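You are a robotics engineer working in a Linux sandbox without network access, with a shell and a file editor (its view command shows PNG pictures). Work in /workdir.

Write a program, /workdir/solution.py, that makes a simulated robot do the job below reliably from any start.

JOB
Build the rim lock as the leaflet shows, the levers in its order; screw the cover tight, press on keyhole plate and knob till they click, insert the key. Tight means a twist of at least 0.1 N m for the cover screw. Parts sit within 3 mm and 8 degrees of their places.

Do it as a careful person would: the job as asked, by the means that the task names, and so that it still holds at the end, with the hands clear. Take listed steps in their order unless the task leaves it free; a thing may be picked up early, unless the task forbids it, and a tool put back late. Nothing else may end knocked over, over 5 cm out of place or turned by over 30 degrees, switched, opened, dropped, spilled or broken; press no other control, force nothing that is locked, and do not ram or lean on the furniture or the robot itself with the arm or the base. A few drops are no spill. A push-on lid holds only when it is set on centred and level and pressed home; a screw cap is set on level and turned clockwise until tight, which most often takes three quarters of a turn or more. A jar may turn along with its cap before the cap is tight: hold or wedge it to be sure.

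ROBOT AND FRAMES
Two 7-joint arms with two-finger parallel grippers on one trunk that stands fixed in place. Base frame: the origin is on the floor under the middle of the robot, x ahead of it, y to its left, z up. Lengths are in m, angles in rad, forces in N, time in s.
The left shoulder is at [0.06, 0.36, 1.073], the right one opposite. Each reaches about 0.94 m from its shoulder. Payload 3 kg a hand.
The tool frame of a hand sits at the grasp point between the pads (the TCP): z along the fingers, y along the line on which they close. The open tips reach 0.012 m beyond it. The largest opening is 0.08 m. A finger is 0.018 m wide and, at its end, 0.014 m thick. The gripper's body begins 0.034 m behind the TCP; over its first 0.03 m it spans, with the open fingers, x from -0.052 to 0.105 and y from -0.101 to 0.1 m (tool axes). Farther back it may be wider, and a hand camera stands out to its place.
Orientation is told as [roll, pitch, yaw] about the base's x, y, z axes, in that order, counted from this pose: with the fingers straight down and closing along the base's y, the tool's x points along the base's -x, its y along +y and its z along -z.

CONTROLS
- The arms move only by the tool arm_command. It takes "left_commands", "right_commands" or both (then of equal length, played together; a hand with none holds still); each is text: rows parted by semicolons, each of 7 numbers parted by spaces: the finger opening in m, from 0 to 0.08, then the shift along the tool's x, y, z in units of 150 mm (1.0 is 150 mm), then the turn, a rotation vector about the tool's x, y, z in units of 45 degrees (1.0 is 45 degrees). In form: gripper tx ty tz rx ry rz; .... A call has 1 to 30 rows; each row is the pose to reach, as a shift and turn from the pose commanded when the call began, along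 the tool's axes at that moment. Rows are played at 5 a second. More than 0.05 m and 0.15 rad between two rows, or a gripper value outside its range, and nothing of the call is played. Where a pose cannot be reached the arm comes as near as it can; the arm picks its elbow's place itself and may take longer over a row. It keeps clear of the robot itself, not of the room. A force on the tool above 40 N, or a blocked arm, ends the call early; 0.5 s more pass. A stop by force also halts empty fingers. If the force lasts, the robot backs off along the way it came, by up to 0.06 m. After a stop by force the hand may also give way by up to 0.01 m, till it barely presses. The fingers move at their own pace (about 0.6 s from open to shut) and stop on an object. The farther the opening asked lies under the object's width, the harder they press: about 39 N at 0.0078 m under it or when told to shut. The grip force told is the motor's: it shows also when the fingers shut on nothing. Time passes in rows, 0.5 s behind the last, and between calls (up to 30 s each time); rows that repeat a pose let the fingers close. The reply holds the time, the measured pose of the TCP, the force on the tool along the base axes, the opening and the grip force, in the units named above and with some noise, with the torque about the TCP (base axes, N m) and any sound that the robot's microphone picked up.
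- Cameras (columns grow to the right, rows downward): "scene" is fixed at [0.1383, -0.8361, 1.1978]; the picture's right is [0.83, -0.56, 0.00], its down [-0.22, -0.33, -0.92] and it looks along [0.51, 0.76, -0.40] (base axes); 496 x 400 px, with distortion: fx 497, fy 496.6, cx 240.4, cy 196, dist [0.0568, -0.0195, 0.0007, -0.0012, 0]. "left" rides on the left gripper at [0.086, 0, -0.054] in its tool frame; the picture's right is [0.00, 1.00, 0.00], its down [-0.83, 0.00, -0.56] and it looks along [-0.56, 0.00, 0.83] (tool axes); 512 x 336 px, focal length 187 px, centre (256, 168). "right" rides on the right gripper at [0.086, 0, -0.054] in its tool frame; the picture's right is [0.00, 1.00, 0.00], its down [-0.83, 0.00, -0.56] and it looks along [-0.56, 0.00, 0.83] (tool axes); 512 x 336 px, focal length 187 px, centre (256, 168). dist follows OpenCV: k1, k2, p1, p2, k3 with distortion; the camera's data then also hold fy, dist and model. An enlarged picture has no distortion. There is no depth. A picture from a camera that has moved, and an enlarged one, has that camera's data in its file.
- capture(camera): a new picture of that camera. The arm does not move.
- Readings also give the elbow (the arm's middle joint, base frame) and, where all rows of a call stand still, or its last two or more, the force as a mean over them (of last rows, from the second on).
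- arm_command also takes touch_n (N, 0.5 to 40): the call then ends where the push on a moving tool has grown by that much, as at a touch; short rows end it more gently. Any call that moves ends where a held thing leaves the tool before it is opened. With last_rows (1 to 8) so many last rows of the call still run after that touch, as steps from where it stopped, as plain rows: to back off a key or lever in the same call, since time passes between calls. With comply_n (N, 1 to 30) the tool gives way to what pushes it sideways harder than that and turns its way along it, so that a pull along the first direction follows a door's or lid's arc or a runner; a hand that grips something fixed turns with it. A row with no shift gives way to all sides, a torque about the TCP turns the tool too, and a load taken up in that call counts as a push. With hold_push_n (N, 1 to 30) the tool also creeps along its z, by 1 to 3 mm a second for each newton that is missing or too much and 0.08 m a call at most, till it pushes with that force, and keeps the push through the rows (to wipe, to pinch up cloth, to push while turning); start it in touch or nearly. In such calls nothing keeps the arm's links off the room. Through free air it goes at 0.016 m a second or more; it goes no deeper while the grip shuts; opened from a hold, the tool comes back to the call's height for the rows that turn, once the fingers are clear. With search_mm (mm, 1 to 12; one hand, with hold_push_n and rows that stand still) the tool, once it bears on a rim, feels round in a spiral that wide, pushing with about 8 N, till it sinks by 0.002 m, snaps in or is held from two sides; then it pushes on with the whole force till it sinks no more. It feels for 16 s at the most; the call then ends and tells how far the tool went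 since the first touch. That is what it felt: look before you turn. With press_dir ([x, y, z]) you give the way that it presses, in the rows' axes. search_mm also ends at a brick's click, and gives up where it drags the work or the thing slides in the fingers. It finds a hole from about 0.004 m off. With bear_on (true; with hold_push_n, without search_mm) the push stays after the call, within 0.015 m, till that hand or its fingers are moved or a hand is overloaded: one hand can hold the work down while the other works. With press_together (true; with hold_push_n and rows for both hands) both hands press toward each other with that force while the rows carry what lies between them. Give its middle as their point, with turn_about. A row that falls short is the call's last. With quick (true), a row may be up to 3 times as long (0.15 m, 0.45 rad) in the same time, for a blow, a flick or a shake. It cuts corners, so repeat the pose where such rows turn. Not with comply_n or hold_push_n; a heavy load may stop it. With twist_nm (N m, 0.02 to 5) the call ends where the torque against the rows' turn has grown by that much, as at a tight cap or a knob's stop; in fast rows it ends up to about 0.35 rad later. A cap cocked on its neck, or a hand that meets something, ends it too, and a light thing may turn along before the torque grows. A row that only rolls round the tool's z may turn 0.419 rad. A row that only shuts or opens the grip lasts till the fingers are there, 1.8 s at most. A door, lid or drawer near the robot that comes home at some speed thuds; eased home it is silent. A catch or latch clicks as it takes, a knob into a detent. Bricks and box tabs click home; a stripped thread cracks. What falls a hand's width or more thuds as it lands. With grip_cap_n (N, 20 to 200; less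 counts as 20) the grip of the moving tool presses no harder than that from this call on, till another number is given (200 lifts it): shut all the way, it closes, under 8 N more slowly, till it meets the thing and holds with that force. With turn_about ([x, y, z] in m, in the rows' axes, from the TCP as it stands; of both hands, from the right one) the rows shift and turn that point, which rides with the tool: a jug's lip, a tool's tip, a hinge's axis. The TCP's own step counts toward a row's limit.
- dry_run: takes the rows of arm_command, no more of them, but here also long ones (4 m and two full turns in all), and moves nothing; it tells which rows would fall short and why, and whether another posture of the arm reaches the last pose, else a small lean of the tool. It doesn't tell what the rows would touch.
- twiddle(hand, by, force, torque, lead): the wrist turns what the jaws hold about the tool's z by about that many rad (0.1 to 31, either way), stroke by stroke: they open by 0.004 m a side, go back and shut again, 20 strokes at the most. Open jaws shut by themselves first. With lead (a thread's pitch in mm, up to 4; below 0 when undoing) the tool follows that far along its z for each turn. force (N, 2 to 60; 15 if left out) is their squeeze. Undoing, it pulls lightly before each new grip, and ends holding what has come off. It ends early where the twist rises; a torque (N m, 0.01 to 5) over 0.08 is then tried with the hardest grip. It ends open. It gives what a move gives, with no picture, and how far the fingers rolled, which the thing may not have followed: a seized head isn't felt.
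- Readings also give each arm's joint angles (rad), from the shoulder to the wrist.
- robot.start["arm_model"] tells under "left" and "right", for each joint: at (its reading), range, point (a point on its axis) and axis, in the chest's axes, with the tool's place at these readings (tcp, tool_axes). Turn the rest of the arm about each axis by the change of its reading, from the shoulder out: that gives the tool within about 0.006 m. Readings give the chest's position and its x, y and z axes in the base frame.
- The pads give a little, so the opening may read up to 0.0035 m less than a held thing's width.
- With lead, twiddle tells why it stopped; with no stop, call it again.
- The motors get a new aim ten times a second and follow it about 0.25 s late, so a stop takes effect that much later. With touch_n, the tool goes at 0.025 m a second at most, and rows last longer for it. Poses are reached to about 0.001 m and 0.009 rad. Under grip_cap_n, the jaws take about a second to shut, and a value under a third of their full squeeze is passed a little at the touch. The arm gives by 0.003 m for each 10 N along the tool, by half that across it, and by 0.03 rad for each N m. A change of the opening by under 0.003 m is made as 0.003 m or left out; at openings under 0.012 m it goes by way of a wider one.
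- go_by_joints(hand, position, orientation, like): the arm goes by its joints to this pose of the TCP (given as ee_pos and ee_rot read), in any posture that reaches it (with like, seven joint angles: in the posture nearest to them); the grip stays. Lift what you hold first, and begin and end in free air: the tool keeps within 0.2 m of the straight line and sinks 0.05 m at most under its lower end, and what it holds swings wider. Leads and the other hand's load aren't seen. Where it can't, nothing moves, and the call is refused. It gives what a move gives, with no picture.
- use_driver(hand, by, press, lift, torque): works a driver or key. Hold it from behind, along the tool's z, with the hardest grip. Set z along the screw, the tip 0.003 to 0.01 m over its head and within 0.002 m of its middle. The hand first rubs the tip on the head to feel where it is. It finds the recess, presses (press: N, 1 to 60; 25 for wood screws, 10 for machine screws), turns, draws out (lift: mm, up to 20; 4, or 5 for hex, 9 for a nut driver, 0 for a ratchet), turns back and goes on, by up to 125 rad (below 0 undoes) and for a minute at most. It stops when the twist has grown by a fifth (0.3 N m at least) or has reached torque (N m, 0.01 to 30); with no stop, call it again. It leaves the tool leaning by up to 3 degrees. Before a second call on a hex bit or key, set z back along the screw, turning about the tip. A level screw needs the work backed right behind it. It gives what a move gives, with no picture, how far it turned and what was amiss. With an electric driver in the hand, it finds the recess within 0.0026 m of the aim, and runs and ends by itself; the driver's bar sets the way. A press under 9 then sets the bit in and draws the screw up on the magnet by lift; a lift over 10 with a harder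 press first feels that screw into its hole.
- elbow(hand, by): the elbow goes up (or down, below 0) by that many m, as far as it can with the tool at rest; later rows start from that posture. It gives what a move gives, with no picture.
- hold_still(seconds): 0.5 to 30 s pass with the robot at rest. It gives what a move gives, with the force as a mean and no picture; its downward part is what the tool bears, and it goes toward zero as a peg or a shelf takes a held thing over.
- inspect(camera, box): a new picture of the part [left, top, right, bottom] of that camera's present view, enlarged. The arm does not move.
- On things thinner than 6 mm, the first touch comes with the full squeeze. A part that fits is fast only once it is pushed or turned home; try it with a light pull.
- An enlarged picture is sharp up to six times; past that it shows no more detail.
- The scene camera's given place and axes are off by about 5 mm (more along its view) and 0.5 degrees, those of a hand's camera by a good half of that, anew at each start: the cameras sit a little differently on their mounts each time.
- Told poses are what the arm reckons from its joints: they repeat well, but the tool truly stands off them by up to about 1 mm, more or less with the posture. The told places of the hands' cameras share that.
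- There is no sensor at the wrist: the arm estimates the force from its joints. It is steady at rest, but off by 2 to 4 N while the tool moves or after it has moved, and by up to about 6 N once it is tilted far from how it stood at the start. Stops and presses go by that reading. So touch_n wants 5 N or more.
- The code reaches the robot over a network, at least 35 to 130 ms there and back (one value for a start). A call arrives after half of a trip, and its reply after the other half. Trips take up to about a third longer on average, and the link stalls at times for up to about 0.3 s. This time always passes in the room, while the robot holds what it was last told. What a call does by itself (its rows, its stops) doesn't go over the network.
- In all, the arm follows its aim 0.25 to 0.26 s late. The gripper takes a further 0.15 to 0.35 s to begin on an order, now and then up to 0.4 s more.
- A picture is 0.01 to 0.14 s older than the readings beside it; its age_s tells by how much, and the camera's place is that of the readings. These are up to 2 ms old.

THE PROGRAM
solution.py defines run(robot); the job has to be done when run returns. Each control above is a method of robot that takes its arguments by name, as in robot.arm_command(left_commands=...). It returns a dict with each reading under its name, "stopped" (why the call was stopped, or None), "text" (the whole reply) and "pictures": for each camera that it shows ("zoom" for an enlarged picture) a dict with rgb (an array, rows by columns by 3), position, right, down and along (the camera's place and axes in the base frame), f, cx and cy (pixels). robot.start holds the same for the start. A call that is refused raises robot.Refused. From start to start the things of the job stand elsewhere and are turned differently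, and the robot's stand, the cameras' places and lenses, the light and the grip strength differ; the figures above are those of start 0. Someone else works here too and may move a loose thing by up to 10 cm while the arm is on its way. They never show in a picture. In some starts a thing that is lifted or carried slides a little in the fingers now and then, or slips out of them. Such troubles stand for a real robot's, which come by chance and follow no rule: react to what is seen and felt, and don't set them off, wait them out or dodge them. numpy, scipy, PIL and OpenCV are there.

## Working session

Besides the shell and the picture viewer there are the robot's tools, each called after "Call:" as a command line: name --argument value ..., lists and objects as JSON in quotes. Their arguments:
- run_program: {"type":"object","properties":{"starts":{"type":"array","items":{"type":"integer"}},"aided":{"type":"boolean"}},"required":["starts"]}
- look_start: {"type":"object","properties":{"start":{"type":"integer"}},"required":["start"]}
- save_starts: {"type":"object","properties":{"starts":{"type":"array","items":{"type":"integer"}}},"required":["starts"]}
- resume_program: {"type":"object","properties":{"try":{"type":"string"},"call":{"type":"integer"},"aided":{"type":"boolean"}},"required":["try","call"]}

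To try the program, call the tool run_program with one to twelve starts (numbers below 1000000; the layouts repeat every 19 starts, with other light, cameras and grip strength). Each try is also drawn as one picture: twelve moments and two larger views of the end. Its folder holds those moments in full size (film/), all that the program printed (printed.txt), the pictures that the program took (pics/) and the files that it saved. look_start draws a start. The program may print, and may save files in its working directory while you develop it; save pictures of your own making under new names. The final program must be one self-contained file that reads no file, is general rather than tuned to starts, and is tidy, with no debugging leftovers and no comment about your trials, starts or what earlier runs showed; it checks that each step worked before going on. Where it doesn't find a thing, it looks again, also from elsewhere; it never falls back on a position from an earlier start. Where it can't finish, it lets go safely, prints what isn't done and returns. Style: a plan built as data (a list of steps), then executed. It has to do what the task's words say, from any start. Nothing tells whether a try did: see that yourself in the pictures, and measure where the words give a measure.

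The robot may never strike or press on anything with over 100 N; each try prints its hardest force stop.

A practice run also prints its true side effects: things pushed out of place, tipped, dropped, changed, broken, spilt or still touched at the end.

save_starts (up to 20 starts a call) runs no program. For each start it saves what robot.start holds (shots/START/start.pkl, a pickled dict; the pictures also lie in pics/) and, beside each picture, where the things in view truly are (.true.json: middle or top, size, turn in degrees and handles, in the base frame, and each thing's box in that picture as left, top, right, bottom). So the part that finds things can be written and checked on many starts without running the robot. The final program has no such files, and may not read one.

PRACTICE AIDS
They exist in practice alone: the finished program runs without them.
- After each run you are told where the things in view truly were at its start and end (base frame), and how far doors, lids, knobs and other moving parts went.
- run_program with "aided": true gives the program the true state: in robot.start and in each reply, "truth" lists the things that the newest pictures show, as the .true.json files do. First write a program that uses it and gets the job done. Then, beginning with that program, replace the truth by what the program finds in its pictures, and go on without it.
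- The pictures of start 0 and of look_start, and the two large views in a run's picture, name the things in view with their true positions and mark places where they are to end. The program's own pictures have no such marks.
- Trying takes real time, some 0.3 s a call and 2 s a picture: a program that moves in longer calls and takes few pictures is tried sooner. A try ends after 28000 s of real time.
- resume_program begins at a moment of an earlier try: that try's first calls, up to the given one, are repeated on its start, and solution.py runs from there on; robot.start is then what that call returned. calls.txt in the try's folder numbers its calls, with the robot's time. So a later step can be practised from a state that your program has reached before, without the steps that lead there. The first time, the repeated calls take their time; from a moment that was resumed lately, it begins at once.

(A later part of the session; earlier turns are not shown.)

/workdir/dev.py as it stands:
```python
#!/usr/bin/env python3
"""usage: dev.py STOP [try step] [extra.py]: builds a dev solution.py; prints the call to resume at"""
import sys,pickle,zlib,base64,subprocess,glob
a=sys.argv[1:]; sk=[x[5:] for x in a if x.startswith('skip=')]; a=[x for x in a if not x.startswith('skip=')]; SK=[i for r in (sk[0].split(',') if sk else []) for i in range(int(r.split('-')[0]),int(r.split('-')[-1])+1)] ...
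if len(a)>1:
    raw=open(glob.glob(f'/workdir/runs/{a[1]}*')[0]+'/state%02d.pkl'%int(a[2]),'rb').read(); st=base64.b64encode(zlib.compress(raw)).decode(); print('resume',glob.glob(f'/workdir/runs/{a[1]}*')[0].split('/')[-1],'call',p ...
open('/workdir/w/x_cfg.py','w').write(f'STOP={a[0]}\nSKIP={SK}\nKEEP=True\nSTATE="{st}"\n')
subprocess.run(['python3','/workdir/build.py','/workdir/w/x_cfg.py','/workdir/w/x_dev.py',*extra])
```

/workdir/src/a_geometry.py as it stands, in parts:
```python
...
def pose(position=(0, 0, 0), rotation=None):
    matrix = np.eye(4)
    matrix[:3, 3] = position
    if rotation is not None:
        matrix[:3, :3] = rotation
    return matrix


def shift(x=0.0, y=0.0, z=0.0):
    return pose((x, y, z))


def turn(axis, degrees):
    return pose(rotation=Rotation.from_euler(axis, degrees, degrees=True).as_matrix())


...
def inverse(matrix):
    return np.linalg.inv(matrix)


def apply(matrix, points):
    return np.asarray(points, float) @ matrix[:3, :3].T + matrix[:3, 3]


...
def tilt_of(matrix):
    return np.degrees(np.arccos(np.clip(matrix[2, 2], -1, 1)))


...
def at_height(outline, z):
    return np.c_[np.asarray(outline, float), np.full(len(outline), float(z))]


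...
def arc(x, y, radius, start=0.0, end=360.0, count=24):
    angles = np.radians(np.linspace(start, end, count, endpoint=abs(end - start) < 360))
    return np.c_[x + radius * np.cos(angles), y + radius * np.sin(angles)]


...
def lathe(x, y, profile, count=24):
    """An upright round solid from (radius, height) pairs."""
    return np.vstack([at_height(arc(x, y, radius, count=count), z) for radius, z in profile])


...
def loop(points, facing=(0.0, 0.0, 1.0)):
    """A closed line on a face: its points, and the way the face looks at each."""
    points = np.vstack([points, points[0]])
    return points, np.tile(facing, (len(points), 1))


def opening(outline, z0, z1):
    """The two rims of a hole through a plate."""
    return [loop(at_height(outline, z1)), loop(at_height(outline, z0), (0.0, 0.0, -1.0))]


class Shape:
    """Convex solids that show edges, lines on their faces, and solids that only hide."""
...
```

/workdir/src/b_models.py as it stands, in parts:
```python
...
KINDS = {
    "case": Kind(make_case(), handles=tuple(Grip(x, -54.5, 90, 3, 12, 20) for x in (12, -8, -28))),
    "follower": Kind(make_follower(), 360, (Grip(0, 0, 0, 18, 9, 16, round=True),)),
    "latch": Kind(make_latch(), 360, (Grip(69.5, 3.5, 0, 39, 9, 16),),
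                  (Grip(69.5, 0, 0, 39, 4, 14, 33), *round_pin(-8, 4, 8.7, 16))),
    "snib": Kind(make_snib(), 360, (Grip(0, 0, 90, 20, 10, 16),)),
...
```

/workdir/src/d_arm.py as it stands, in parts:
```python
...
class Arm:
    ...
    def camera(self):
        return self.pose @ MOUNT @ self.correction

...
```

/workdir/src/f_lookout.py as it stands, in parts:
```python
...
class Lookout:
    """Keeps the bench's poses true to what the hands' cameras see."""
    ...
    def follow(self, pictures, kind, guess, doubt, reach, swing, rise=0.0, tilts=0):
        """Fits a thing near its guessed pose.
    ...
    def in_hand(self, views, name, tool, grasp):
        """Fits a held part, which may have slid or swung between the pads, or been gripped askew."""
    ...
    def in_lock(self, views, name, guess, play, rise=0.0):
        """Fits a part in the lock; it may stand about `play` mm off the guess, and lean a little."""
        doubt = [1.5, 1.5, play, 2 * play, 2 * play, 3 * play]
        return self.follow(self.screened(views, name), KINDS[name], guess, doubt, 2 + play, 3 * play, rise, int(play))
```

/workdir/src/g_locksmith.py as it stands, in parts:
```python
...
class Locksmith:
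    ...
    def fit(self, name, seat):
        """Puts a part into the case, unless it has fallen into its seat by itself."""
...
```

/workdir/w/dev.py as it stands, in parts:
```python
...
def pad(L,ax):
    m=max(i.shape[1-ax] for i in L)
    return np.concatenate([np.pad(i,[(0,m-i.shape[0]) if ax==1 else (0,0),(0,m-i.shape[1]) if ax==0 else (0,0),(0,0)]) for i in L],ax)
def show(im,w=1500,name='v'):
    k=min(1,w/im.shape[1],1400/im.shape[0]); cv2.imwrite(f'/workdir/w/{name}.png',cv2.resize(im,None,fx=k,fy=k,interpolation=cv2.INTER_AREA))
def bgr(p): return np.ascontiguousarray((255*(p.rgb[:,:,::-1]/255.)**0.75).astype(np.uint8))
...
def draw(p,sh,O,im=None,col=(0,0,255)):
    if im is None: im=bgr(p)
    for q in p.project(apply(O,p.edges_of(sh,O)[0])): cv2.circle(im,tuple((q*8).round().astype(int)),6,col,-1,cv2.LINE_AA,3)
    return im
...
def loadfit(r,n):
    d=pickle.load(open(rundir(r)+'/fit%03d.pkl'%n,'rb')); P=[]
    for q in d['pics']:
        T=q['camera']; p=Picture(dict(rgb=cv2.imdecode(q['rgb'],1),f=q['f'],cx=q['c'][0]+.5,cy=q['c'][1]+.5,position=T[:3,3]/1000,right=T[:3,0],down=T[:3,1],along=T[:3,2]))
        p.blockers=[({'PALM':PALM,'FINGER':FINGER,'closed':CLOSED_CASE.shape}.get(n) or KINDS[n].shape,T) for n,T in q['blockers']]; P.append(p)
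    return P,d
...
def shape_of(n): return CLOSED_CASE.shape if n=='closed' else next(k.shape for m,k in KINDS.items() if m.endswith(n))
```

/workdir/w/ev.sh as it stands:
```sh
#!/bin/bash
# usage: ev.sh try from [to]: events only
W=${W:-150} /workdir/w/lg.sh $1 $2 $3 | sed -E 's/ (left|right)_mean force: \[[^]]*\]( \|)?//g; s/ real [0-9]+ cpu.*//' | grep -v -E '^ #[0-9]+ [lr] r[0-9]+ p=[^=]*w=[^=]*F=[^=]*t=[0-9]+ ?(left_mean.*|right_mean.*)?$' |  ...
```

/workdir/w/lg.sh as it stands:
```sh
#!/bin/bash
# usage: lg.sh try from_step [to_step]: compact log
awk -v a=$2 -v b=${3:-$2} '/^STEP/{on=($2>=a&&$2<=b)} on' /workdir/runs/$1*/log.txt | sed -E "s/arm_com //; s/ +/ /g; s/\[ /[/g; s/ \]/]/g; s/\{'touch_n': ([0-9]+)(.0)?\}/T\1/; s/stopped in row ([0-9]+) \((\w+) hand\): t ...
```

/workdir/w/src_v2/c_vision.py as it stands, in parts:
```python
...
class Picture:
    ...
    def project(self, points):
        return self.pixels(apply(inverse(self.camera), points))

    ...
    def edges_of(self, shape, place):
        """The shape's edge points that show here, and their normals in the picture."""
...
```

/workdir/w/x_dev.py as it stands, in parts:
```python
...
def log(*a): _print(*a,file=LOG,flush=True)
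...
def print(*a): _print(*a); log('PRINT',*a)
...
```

```bash
cd /workdir/w; python3 - <<'E'
from dev import *
rows=[]
for r,ns in (('031_start25',(29,32)),('031_start32',(44,47)),('031_start24',(29,32))):
    row=[]
    for n in ns:
        P,d=loadfit(r,n)
        for p in P:
            im=draw(p,shape_of(d['name']),d['pose']); row.append(im); print(r,n,im.shape,p.focal)
    rows.append(pad(row,1))
show(pad(rows,0),1560)
E
```

```text
031_start25 29 (336, 512, 3) 1111.7
031_start25 32 (336, 512, 3) 1111.7
031_start25 32 (336, 512, 3) 1111.7
031_start32 44 (336, 512, 3) 1111.7
031_start32 47 (336, 512, 3) 1111.7
031_start32 47 (336, 512, 3) 1111.7
031_start24 29 (336, 512, 3) 1111.7
031_start24 32 (336, 512, 3) 1111.7
031_start24 32 (336, 512, 3) 1111.7
```

View /workdir/w/v.png

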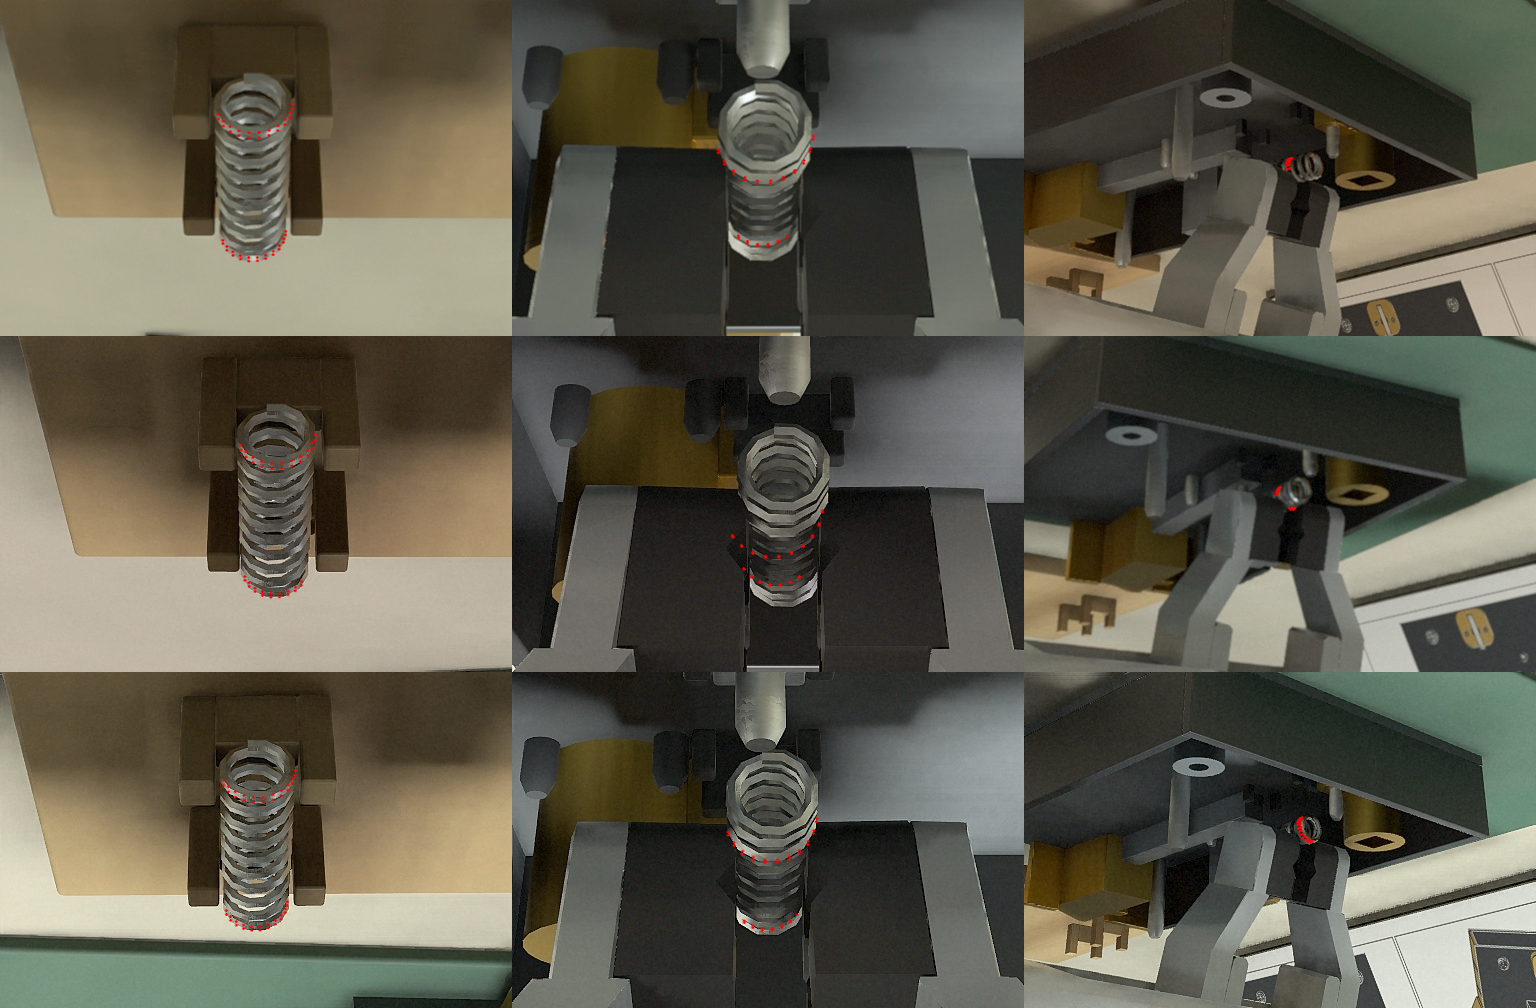

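```bash
cd /workdir/w; cat t_spr.py | head -30; python3 - <<'E'
from dev import *
row=[]
for r,n,g in (('031_start24',29,0),('031_start24',32,1),('031_start24',47,1),('031_start24',50,0)):
    P,d=loadfit(r,n); p=P[0]
    O=d['guesses'][0] if g else d['pose']
    im=bgr(p); k=3
    c=p.project(apply(O,[(0,0,4)]))[0]
    im=cv2.resize(im,None,fx=k,fy=k,interpolation=cv2.INTER_CUBIC)
    for x in (-13,13):
      for rad,col in ((4.3,(0,0,255)),(3.2,(0,255,0))):
        a=np.radians(np.arange(0,360,15)); pts=np.c_[0*a+x,rad*np.sin(a),4-rad*np.cos(a)]
        for q in p.project(apply(O,pts)): cv2.circle(im,tuple(((q+.5)*k).round().astype(int)),2,col,-1)
    x0=int(max(c[0]*k-195,0)); y0=int(np.clip(c[1]*k-380,0,im.shape[0]-760)); row.append(im[y0:y0+760,x0:x0+390]); print(apply(inverse(O),p.camera[:3,3]))
show(pad(row,1),1560)
E
```

```text
from dev import *
from h_plan import *
class FR: start={f'{s}_{k}':v for s in('left','right') for k,v in dict(ee_rot=[0,0,0],ee_pos=[.6,0,1],gripper_width=.08,wrist_force=[0,0,0]).items()}
R=Arm(FR,'right')
st=pickle.load(open('/workdir/runs/018_start0/state07.pkl','rb')); b=Bench(); b.loose=st['loose']; b.built=st['built']
P,d=loadfit('018',17); print(to_vector(inverse(b.loose['rack'])@d['pose']))
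b.loose['spring']=d['pose']
pl=Planner(b,'spring'); tg=b.pose('case')@seats(st['order'])['spring'].pose
g=KINDS['spring'].grips[0]
for flip in (0,180):
  for lean in(-18,18):
    t=g.tool(flip,lean)
    for nm,pp in(('src',d['pose']),('tgt',tg)):
      for a in KINDS['spring'].alike(pp):
        T=a@t
        print(flip,lean,nm,R.reaches(T),round(R.stretch(T)),round(R.roll(T)),[round(float(pl.reliefs[m].clearance(apply(T,finger_points(o)))),1) for m in(1.5,0) for o in(8,10.4,12,15)],round(float(pl.reliefs[3.0].clearance(apply(T,PALM_SKIN))),1))
[100.94   1.67  74.36]
[100.67   1.81  43.5 ]
[100.68   1.81  44.24]
[100.44   1.32  74.62]
```

View /workdir/w/v.png

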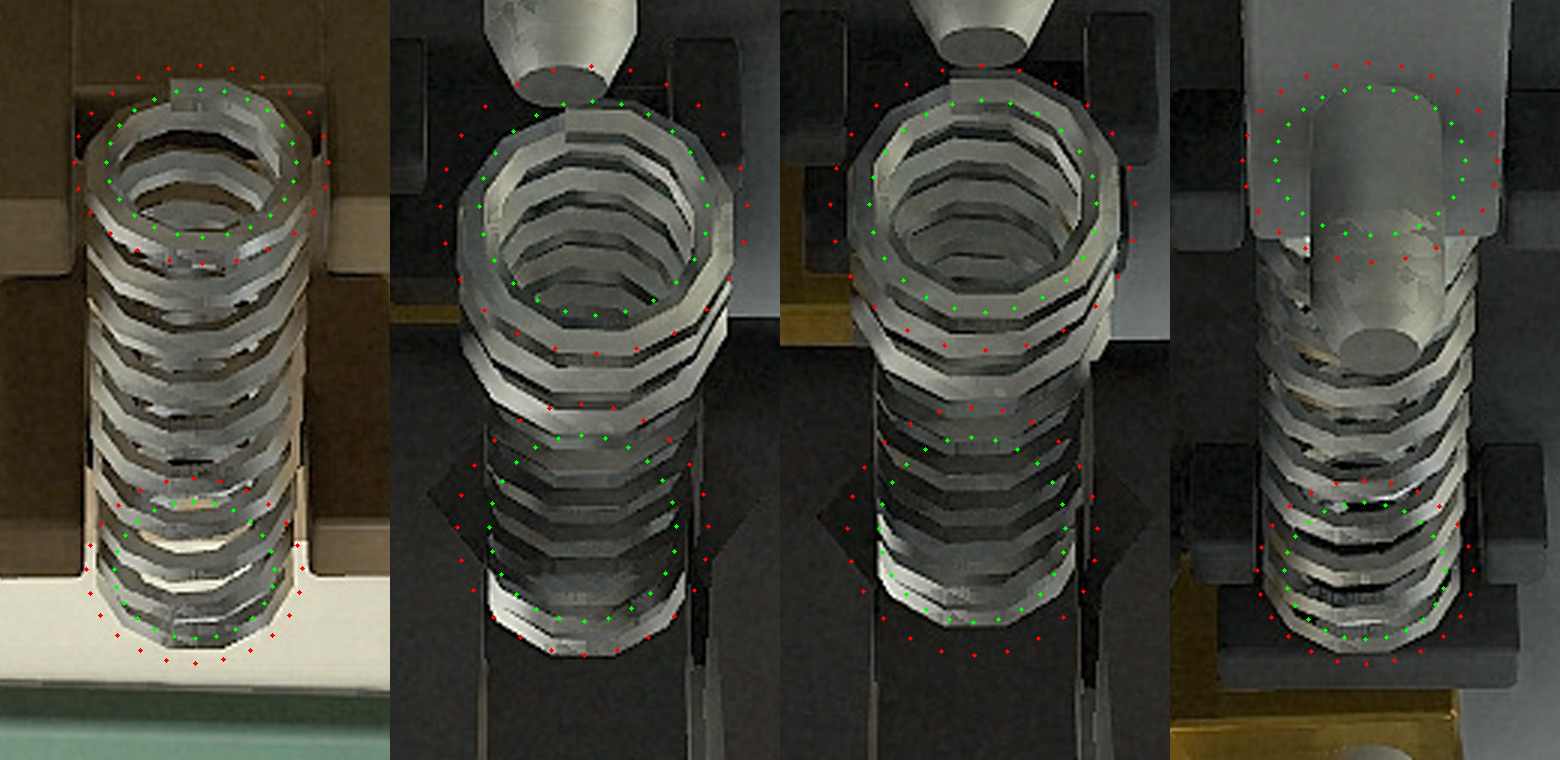

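```bash
cd /workdir/w; cat > t_spring2.py <<'E'
from dev import *
import re
def tube(ro=3.9,ri=2.95,L=13,sp=0.7,side=True):
    T=shift(z=4)@turn('y',90)
    rims=[(apply(T,p),f@T[:3,:3].T) for p,f in opening(arc(0,0,ri),-L,L)]
    return Shape([apply(T,lathe(0,0,[(ro,-L),(ro,L)]))],rims,spacing=sp)
def tube2(ro=3.9,ri=2.95,L=13,sp=0.7):
    T=shift(z=4)@turn('y',90)
    rims=[*opening(arc(0,0,ri),-L,L),*opening(arc(0,0,ro),-L,L)]
    rims+=[loop(at_height(arc(0,0,ro),z))[:1]+(np.vstack([at_height(arc(0,0,1),0),[(1,0,0)]]),) for z in(-L,L)]
    rims=[(apply(T,p),f@T[:3,:3].T) for p,f in rims]
    return Shape(lines=rims,blanks=[apply(T,lathe(0,0,[(ro-.1,-L),(ro-.1,L)]))],spacing=sp)
cases=[]
for d in sorted(glob.glob('/workdir/runs/03[01]_start*')):
    tr=None;fresh=False
    for l in open(d+'/log.txt'):
        if 'TRUE latch spring' in l: tr=[float(x) for x in re.findall(r'-?[\d.]+',l.split('spring')[1])]
        m=re.match(r'\s+fit(\d+) (\w+) spring',l)
        if m and m[2] in('in_hand','check','sits'):
            if cases and cases[-1][0]==d.split('/')[-1] and cases[-1][4]==int(m[1])-1: cases[-1][4]+=1; continue
            cases.append([d.split('/')[-1],int(m[1]),m[2],tr,int(m[1])])
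class G: pass
def run(c):
    r,n,who,tr,_=c; P,d=loadfit(r,n); lo=Lookout(None,[]); lo.screened=lambda v,n:v; k=KINDS['spring']
    if who=='in_hand':
        g=G(); g.tool=d['o']['frame']; g.grip=k.grips[0]; f=lo.in_hand(P,'spring',d['guesses'][0]@g.tool,g)
    elif who=='check': f=lo.follow(P,k,d['guesses'][0],[3,3,.6,.4,.4,4],6,6)
    else: f=lo.in_lock(P,'spring',d['guesses'][0],1.0)
    e=apply(f.pose,(0,0,4))-tr[:3]; e=e@f.pose[:3,:3]
    return who,r[-2:],n,e,tilt_of(f.pose),tr[4],f.share,f.count
if __name__=='__main__':
    from multiprocessing import Pool
    cv2.setNumThreads(1)
    for nm in sys.argv[1:]:
        if nm!='old': KINDS['spring'].shape=eval(nm)
        with Pool(6) as p: R=p.map(run,[c for c in cases if c[3]])
        print('==',nm)
        for who in('check','in_hand','sits'):
            Q=[x for x in R if x[0]==who]; E=np.array([[*x[3],x[4]-x[5],x[6]] for x in Q]); bad=[x for x in Q if abs(x[3][0])>1.7 or abs(x[3][2])>1.7 or abs(x[4]-x[5])>3.5]
            print(who,len(Q),'median',np.median(E,0),'mad',np.median(np.abs(E-np.median(E,0)),0),'minshare %.2f'%E[:,4].min(),'bad',len(bad))
            if nm!='old':
                for x in bad[:9]: print('    ',x[1],x[2],x[3],'tilt %.0f true %.0f share %.2f'%x[4:7])
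E
nproc; python3 t_spring2.py old "tube()" "tube2()"
```

```text
2
== old
check 18 median [ 0.04 -0.64  0.11  0.12  0.85] mad [1.29 0.6  0.23 0.05 0.05] minshare 0.50 bad 6
in_hand 35 median [ 2.08 -0.23  1.09 -0.82  0.74] mad [2.62 0.47 1.27 4.   0.07] minshare 0.60 bad 23
sits 14 median [ 0.43 -0.64  0.15 -0.18  0.78] mad [0.44 0.83 0.31 0.49 0.05] minshare 0.58 bad 5
== tube()
check 18 median [-0.16 -0.5   0.02  0.11  0.78] mad [0.98 0.64 0.26 0.06 0.06] minshare 0.55 bad 4
     23 40 [2.32 0.03 0.31] tilt 0 true 0 share 0.82
     27 74 [-35.48 157.82  -8.77] tilt 0 true 0 share 0.55
     28 153 [-105.48  -14.25   24.17] tilt 0 true 2 share 0.67
     34 44 [ 1.76 -0.45 -0.13] tilt 0 true 0 share 0.83
in_hand 35 median [ 0.97 -0.38  0.29 -1.28  0.63] mad [1.29 0.46 0.64 1.58 0.04] minshare 0.52 bad 17
     29 100 [-3.58 -0.84 -1.49] tilt 1 true 2 share 0.64
     30 38 [-0.12  0.32 -0.46] tilt 8 true 14 share 0.66
     30 43 [-0.42  0.73 -0.33] tilt 1 true 5 share 0.60
     32 47 [ 1.89 -0.35 -0.28] tilt 1 true 2 share 0.59
     32 50 [ 2.87 -0.22  0.51] tilt 13 true 13 share 0.61
     32 55 [ 4.3  -0.1   3.92] tilt 14 true 32 share 0.59
     32 58 [ 8.42 -0.55  5.81] tilt 1 true 37 share 0.54
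     32 61 [ 7.94 -0.42  8.24] tilt 0 true 43 share 0.54
     32 64 [ 6.65 -1.25  7.2 ] tilt 1 true 35 share 0.52
sits 14 median [ 0.62 -0.41  0.08  0.28  0.82] mad [0.65 0.93 0.28 1.47 0.05] minshare 0.63 bad 8
     20 78 [0.73 1.21 0.35] tilt 8 true 1 share 0.86
     23 46 [ 2.25  0.47 -0.43] tilt 0 true 1 share 0.88
     24 50 [ 2.67 -0.24  0.14] tilt 8 true 0 share 0.88
     28 109 [ 0.74 -1.72  0.04] tilt 8 true 2 share 0.86
     29 103 [-0.07 -0.4   0.49] tilt 8 true 1 share 0.83
     33 35 [ 2.18  0.14 -0.56] tilt 0 true 1 share 0.88
     34 51 [ 2.08 -0.24 -0.28] tilt 8 true 1 share 0.80
     35 55 [-1.78 -1.42 -0.04] tilt 9 true 0 share 0.63
== tube2()
check 18 median [-0.23 -0.44  0.06  0.11  0.69] mad [0.99 0.77 0.25 0.08 0.05] minshare 0.42 bad 4
     23 40 [2.36 0.03 0.33] tilt 0 true 0 share 0.76
     27 74 [-32.72 153.15  -8.82] tilt 0 true 0 share 0.42
     28 153 [-107.61  -12.76   24.29] tilt 0 true 2 share 0.63
     29 97 [-1.92 -1.04 -0.06] tilt 0 true 0 share 0.67
in_hand 35 median [ 0.98 -0.14  0.51 -1.44  0.64] mad [1.84 0.48 0.99 2.47 0.05] minshare 0.55 bad 19
     24 43 [ 0.49 -0.14  1.15] tilt 1 true 6 share 0.72
     25 35 [7.45 0.94 0.17] tilt 1 true 6 share 0.67
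     26 35 [ 4.36 -0.21  1.11] tilt 12 true 2 share 0.60
     29 100 [-1.75 -0.74 -0.8 ] tilt 0 true 2 share 0.67
     30 38 [-0.14  0.3  -0.49] tilt 8 true 14 share 0.69
     30 43 [-1.39  0.58 -0.6 ] tilt 0 true 5 share 0.63
     31 86 [ 2.82 -0.01  0.48] tilt 6 true 1 share 0.70
     32 50 [ 9.07 -0.18  1.6 ] tilt 1 true 13 share 0.56
     32 55 [ 6.92 -0.08  4.  ] tilt 13 true 32 share 0.63
sits 14 median [ 0.02 -0.53 -0.16 -0.02  0.82] mad [0.96 0.99 0.27 0.66 0.05] minshare 0.74 bad 8
     22 35 [-0.5  -1.58 -0.08] tilt 9 true 1 share 1.00
     23 46 [ 2.15  0.52 -0.63] tilt 1 true 1 share 0.88
     24 50 [ 3.84 -0.18  0.27] tilt 8 true 0 share 0.74
     28 109 [ 1.07 -1.63  0.63] tilt 9 true 2 share 0.75
     29 103 [-0.26 -0.58  0.11] tilt 8 true 1 share 1.00
     33 35 [ 2.2   0.24 -0.56] tilt 1 true 1 share 0.79
     34 51 [ 2.1  -0.06 -0.28] tilt 1 true 1 share 0.85
     35 55 [-1.78 -1.56 -0.23] tilt 9 true 0 share 0.82
```

```bash
cd /workdir/w; cat > t_spring3.py <<'E'
from t_spring2 import *
KINDS['spring'].shape=eval(sys.argv[1]); k=KINDS['spring']
tiles=[]
for a in sys.argv[2:]:
    s,n=a.split(':'); r='03%d_start%s'%(s>'23',s); P,d=loadfit(r,int(n)); lo=Lookout(None,[]); lo.screened=lambda v,n:v
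    if 'frame' in d['o'] and d['doubt'][0]==1.5 and d['doubt'][2]==1.5:
        g=G(); g.tool=d['o']['frame']; g.grip=k.grips[0]; f=lo.in_hand(P,'spring',d['guesses'][0]@g.tool,g)
    else: f=lo.in_lock(P,'spring',d['guesses'][0],1.0)
    col=[]
    for p,(w,h,z) in zip(P,((130,250,2),(130,100,2))):
        im=cv2.resize(bgr(p),None,fx=z,fy=z,interpolation=cv2.INTER_CUBIC)
        for q in p.project(apply(f.pose,p.edges_of(k.shape,f.pose)[0])): cv2.circle(im,tuple(((q+.5)*z).round().astype(int)),1,(0,0,255),-1)
        c=p.project(apply(f.pose,[(0,0,4)]))[0]*z
        col.append(cv2.getRectSubPix(im,(w*z,h*z),tuple(map(float,c))))
    im=pad(col,0); cv2.putText(im,a+' %.2f'%f.share,(4,16),0,.55,(0,255,255),1); tiles.append(im)
show(pad(tiles,1),1560)
E
python3 t_spring3.py "tube()" 29:100 32:47 32:50 30:38 24:50 28:109
```

```text
(no output)
```

View /workdir/w/v.png

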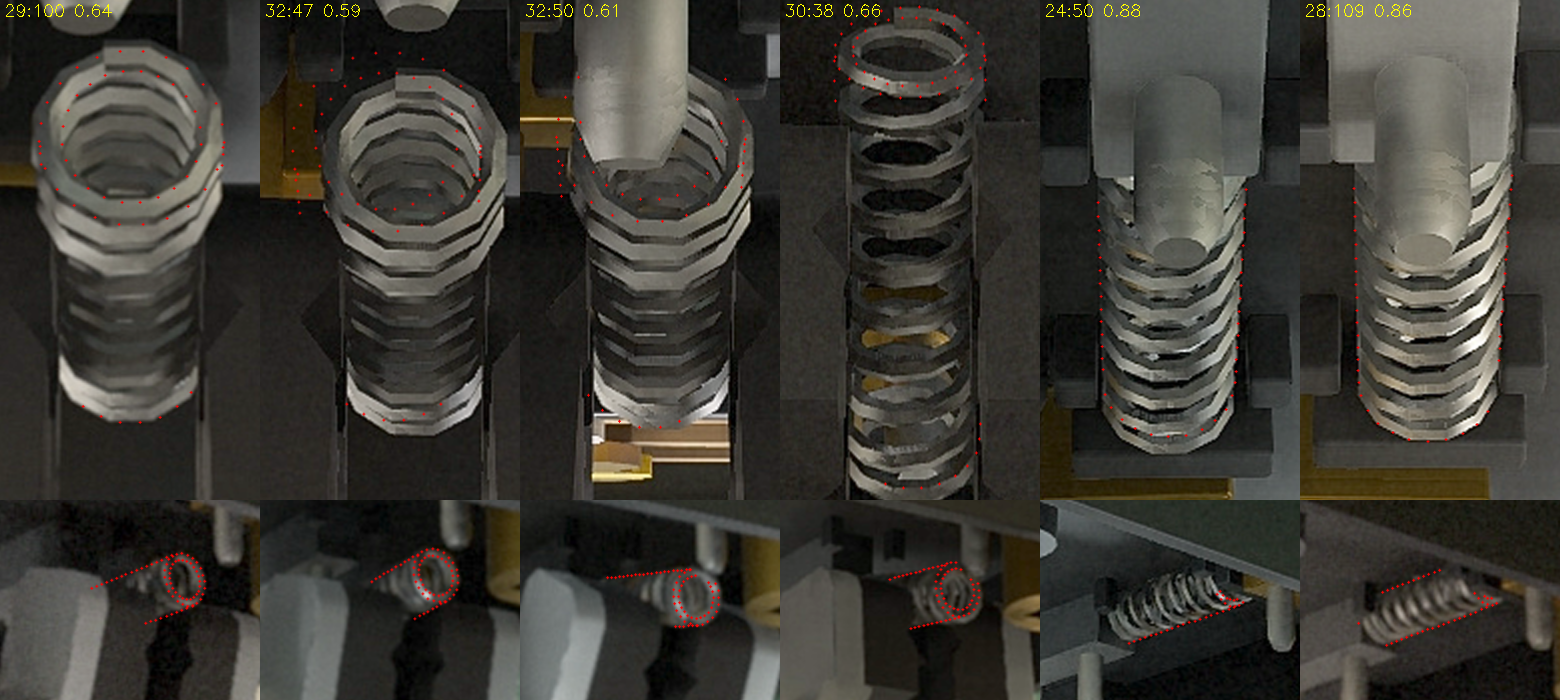

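```bash
cd /workdir; python3 - <<'E'
import re,glob,numpy as np
for d in sorted(glob.glob('runs/03[01]_start*')):
    out=[];prev=''
    for l in open(d+'/log.txt'):
        m=re.match(r'\s+fit(\d+) in_hand (\w+) .*share ([\d.]+) n \d+ d0=\[(.*)\] \[(.*)\]',l)
        if m and m[2]!='spring':
            t=np.array(m[4].split(),float); r=np.array(m[5].split(),float)
            if np.abs(t).max()>2.0 or np.abs(r).max()>2.5: out.append(f"{m[2]}#{m[1]} {t.round(1).tolist()} {r.round(0).astype(int).tolist()} s{m[3]}")
    print(d[-2:],len(out),'; '.join(out[:7]).replace(', ',' '))
E
```

```text
20 0 
21 0 
22 2 follower#10 [-0.1 0.6 -2.0] [1 0 0] s0.77; key#184 [0.0 4.2 -0.2] [3 0 0] s0.79
23 1 latch#29 [-0.4 0.6 -2.5] [0 0 0] s0.86
24 3 lever#74 [-0.0 0.0 0.7] [0 3 0] s0.82; lever#89 [-0.4 0.0 0.8] [0 4 0] s0.83; key#249 [-0.1 2.1 0.2] [2 0 0] s0.84
25 1 key#288 [-0.0 -3.8 1.1] [3 0 0] s0.74
26 0 
27 0 
28 0 
29 1 key#276 [0.0 3.4 1.4] [1 0 0] s0.71
30 1 follower#10 [0.6 -0.3 0.3] [0 0 -3] s0.86
31 0 
32 1 bolt#90 [3.3 0.0 5.2] [0 -4 0] s1.00
33 1 follower#9 [0.1 -0.7 -0.3] [1 0 -3] s0.77
34 1 key#247 [-1.1 -2.3 -0.4] [0 0 0] s0.80
35 2 cover#168 [-0.3 -0.1 -5.2] [0 1 0] s0.67; plate#363 [0.6 -2.7 -0.9] [-1 0 0] s0.87
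```

```bash
cd /workdir; for d in runs/03[01]_start*; do grep -n -B6 -A3 "left the tool" $d/log.txt | grep -v -E "fit[0-9]" | sed -E "s/arm_com //; s/ +/ /g; s/F=\[[^]]*\]//; s/(left|right)_mean.*//; s/stopped in row ([0-9]+).*left the tool.*/LEFT@\1/; s/stopped in row.*/T/; s/^[0-9]+[-:]//; s/rows=/r/; s/\{'touch_n': ([0-9.]+)\}/T\1/" | cut -c1-90 | paste -sd'|' | sed 's/|--|/\n/g' | sed "s/^/${d: -2}: /" | grep LEFT; done
```

```text
20:  #82 l r1 p=[829.3 254.8 790.9] w=50.5  t=128 | #84 l r3 p=[830.7 255. 775.1] w=50.5  t=130 | #85 l r9 T7.0 p=[830.5 255.1 761. ] w=50.5  t=132 | #86 l r1 p=[830.5 255.1 761.1] w=38.7  t=134 | TRUE bevelled latch [841. 284. 752.] -103.0 90| #87 l r20 p=[822.1 245.7 797.9] w=0.0  t=135 LEFT@4|PRINT fit the latch: the latch slipped out of the left hand| #88 l r6 p=[822.4 245.4 791.2] w=0.0  t=138 | #89 l r1 p=[822.4 245.4 791.2] w=50.8  t=139 
22:  #198 r r1 p=[669.2 -43.2 788.4] w=42.3  t=308 | #200 r r3 p=[666.6 -43.4 772.3] w=42.3  t=310 | #201 r r9 T7.0 p=[667. -43. 758.7] w=42.3  t=312 | #202 r r1 p=[666.9 -43.1 758.6] w=29.9  t=314 | TRUE dead bolt [694. -43. 750.] -96.0 0| #203 r r10 p=[ 721.6 -134.7 800.7] w=5.5  t=316 LEFT@7|PRINT fit the bolt: the bolt slipped out of the right hand| #204 r r6 p=[ 721.1 -134.7 815.4] w=0.0  t=317 | #205 r r1 p=[ 721.1 -134.7 815.4] w=42.3  t=319 
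30:  #423 r r15 T12 p=[686.5 61.2 782.4] w=37.8  t=730 | #425 r r3 p=[680.9 65. 766.4] w=37.8  t=732 | #426 r r10 T7.0 p=[681.2 65.2 752.1] w=38.1  t=735 | #427 r r1 p=[681.8 65.4 752.3] w=24.8  t=736 | TRUE blue lever [690. 10. 744.] -156.0 0| #428 r r18 p=[709.7 -23.5 794.7] w=0.0  t=739 LEFT@10|PRINT fit lever 4: the blue lever slipped out of the right hand| #429 r r6 p=[709.7 -23.6 809.7] w=0.0  t=740 | #430 r r1 p=[709.7 -23.6 809.7] w=38.1  t=742 
31:  #263 l r3 p=[843.1 104.7 773.9] w=41.6  t=352 | #264 l r9 T7.0 p=[843.3 104.5 759.5] w=41.6  t=354 | #265 l r1 p=[844.3 104.7 759.7] w=29.8  t=356 | TRUE dead bolt [649. 20. 786.] -90.0 0| #266 l r11 p=[648.2 -25.6 795.5] w=29.8  t=359 | TRUE dead bolt [650. 8. 750.] -87.0 0| #267 l r7 T12 p=[650.6 -25.5 774.1] w=0.0  t=361 LEFT@7|PRINT fit the bolt: the bolt slipped out of the left hand| #268 l r20 p=[634. 164.4 930.6] w=0.0  t=365 | #269 l r16 p=[619.2 329.9 930.5] w=0.0  t=369 
33:  #193 l r13 T12 p=[853.7 110.8 791. ] w=41.6  t=316 | #195 l r3 p=[851.3 111. 774.7] w=41.6  t=318 | #196 l r9 T7.0 p=[851.4 111.1 761.4] w=41.6  t=320 | #197 l r1 p=[851.4 111.1 761.5] w=29.7  t=322 | TRUE dead bolt [766. 99. 759.] -70.0 13| #198 l r12 p=[737.6 -6.7 797.5] w=0.0  t=324 LEFT@7|PRINT fit the bolt: the bolt slipped out of the left hand| #199 l r20 p=[674.7 173.3 931.1] w=0.0  t=328 | #200 l r16 p=[620.3 329.9 930.9] w=0.0  t=332 
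33:  #416 r r15 T12 p=[658.5 -3.1 782.2] w=37.8  t=684 | #418 r r3 p=[660.7 -2.7 766.2] w=37.8  t=685 | #419 r r10 T7.0 p=[660.9 -3.1 752.3] w=38.1  t=688 | #420 r r1 p=[661.4 -2.8 752.5] w=24.8  t=689 | TRUE blue lever [675. 2. 741.] -120.0 0| #421 r r9 p=[694.4 -30.2 794.3] w=0.0  t=691 LEFT@5|PRINT fit lever 4: the blue lever slipped out of the right hand| #422 r r20 p=[ 619.1 -329.5 930.1] w=0.0  t=695 | #423 r r2 p=[ 619.1 -329.2 930. ] w=0.0  t=696 
35:  #116 r r13 T12 p=[682.4 71.7 791.7] w=50.8  t=194 | #118 r r3 p=[680.8 71.2 775.5] w=50.8  t=195 | #119 r r9 T7.0 p=[680.9 70.8 761.1] w=50.8  t=198 | #120 r r1 p=[680.9 70.8 761.2] w=38.6  t=199 | TRUE bevelled latch [651. 89. 749.] 6.0 0| #121 r r19 p=[684.3 62.2 803.5] w=0.0  t=201 LEFT@4|PRINT fit the latch: the latch slipped out of the right hand| #122 r r6 p=[681. 71.3 803.1] w=0.0  t=202 | #123 r r1 p=[681. 71.2 803.1] w=50.8  t=204 
35:  #1193 r r1 p=[ 664.6 -230.7 850.1] w=30.0  t=4742 | #1194 r r6 T12 p=[ 664.9 -230.4 825.9] w=30.0  t=4744 | #1196 r r3 p=[ 665.3 -230.7 809.8] w=20.0  t=4746 | #1197 r r9 T7.0 p=[ 665. -230.6 796. ] w=20.0  t=4748 | #1198 r r1 p=[ 665. -230.7 796. ] w=7.3  t=4749 | #1199 r r12 p=[ 671.4 -219.2 836.3] w=0.0  t=4750 LEFT@4|PRINT fit the spindle: the spindle slipped out of the right hand| #1200 r r6 p=[ 671.2 -218.7 848.4] w=0.0  t=4752 | #1201 r r1 p=[ 671.2 -218.6 848.4] w=30.0  t=4754 
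```

```bash
cd /workdir; for s in 26 30; do echo == $s; W=150 X="spot|view_lock|T12" w/ev.sh 031_start$s 16 17 | sed -E 's/ t=[0-9]+//' | head -22; done
```

```text
== 26
STEP 16 fit the first screw
 fit118 check screw p=[602.17 -289.98 747.82] yaw -90.4 tilt 0.4 share 0.93 n 87 d0=[-1.7 0.72 -0.28] [-0.06 -0.06 -0.]
 #510 r r10 T7 p=[602.9 -289.6 772.2] w=17.6 F=[0.9 -1.4 -0.2] TOUCH@10
 fit121 in_hand screw p=[703.33 -139.97 772.43] yaw 135.6 tilt 0.7 share 0.74 n 110 d0=[0.82 0.08 0.14] [0.61 -0.26 -0.]
 #520 r r6 T7 p=[704.9 -139.7 790.] w=9.7 F=[0.8 -1.7 1.7] TOUCH@6
 fit124 sits screw p=[704.57 -140.46 763.58] yaw 135.6 tilt 0.6 share 0.39 n 91 d0=[-0.18 0.19 -0.47] [-0.44 -0.26 -0.]
PRINT fit the first screw: the first screw does not show in its place
PRINT fit the first screw: no way to take the first screw
PRINT fit the first screw: the first screw was not found
PRINT fit the first screw: the first screw was not found
PRINT fit the first screw: the first screw was not found
PRINT fit the first screw: the first screw was not found
PRINT fit the first screw: the first screw was not found
PRINT FAILED 16
STEP 17 tighten the first screw
PRINT tighten the first screw: no way to take the first screw
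PRINT tighten the first screw: the first screw was not found
PRINT tighten the first screw: the first screw was not found
PRINT tighten the first screw: no way to take the first screw
PRINT tighten the first screw: the first screw was not found
PRINT tighten the first screw: no way to take the first screw
PRINT tighten the first screw: no way to take the first screw
== 30
STEP 16 fit the first screw
 fit162 check screw p=[607.26 -302.24 748.01] yaw -89.8 tilt 0.2 share 0.82 n 79 d0=[-0.01 -0.7 -0.16] [-0.02 -0.02 0.]
 #583 r r10 T7 p=[607.8 -302.3 772.3] w=22.7 F=[-0.8 1.1 2.6] TOUCH@10
 fit165 in_hand screw p=[712.73 -148.42 773.59] yaw -36.7 tilt 1.4 share 0.80 n 113 d0=[0.76 -1.16 0.97] [-1.4 -0.27 -0.]
 #596 r r6 T7 p=[713.7 -146.7 789.8] w=9.5 F=[-0.2 -0.6 2.6] TOUCH@6
 fit168 sits screw p=[713.23 -148.98 764.67] yaw -36.1 tilt 12.1 share 0.38 n 90 d0=[1.48 -0.93 0.69] [9.93 7.06 -0.03]
PRINT fit the first screw: the first screw does not show in its place
PRINT fit the first screw: no way to take the first screw
PRINT fit the first screw: the first screw was not found
PRINT fit the first screw: no way to take the first screw
PRINT fit the first screw: no way to take the first screw
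PRINT fit the first screw: the first screw was not found
PRINT fit the first screw: no way to take the first screw
PRINT FAILED 16
END 15:38:45 {'arm_command': 1205, 'inspect': 257, 'capture': 24}
```

```bash
cd /workdir; grep -n -E "TRUE (cover screw|black)" runs/031_start26/log.txt | tail -8 | cut -c1-80;  grep -n -E "TRUE (cover screw|black)" runs/031_start30/log.txt | tail -8 | cut -c1-80; cd w; python3 refit.py 031_start26:121 031_start26:124 031_start30:165 031_start30:168 2>&1 | tail -5; cat refit.py
```

```text
14:    TRUE black lock cover [ 672. -454.  746.] -65.0 0
551:    TRUE black lock cover [744. -42. 840.] -89.0 0
553:    TRUE black lock cover [744. -42. 785.] -89.0 0
559:    TRUE black lock cover [745. -87. 785.] -89.0 0
565:    TRUE black lock cover [745. -88. 774.] -89.0 0
15:    TRUE black lock cover [ 727. -424.  746.] -82.0 0
639:    TRUE black lock cover [739. -45. 840.] -81.0 0
641:    TRUE black lock cover [739. -45. 785.] -81.0 0
649:    TRUE black lock cover [745. -90. 785.] -81.0 0
651:    TRUE black lock cover [745. -90. 782.] -81.0 0
656:    TRUE black lock cover [745. -90. 774.] -81.0 0
031_start26:121 screw share 0.69 n 102 [0.07 0.07 0.04]
031_start26:124 screw share 0.37 n 85 [-0.45 -0.06 -0.2 ]
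031_start30:165 screw share 0.82 n 116 [ 0.04 -0.05  0.01]
031_start30:168 screw share 0.38 n 91 [-0.01 -0.08  0.07]
from dev import *
# refit.py run n[,n..] [zoom]: refit with present models and draw
ims=[]
for a in sys.argv[1:]:
    r,n=a.split(':'); P,d=loadfit(r,int(n)); sh=shape_of(d['name'])
    f=best_fit(P,sh,[d['pose']],d['doubt'],**d['o']); print(a,d['name'],'share %.2f n %d'%(f.share,f.count),to_vector(inverse(d['pose'])@f.pose)[:3])
    for p in P:
        q=p.project(apply(f.pose,sh.corners)); lo=np.clip(q.min(0)-12,0,None).astype(int); hi=np.minimum(q.max(0)+12,p.rgb.shape[1::-1]).astype(int); k=min(480/(hi-lo)); k=min(k,6)
        im=cv2.resize(bgr(p)[lo[1]:hi[1],lo[0]:hi[0]],None,fx=k,fy=k,interpolation=cv2.INTER_CUBIC)
        for u in (p.project(apply(f.pose,p.edges_of(sh,f.pose)[0]))-lo+.5)*k-.5: cv2.circle(im,tuple((u*8).round().astype(int)),9,(0,0,255),-1,cv2.LINE_AA,3)
        ims.append(im)
rows=[[]]
for im in ims:
    if sum(i.shape[1] for i in rows[-1])+im.shape[1]>1500: rows.append([])
    rows[-1].append(im)
show(pad([pad(x,1) for x in rows if x],0))
```

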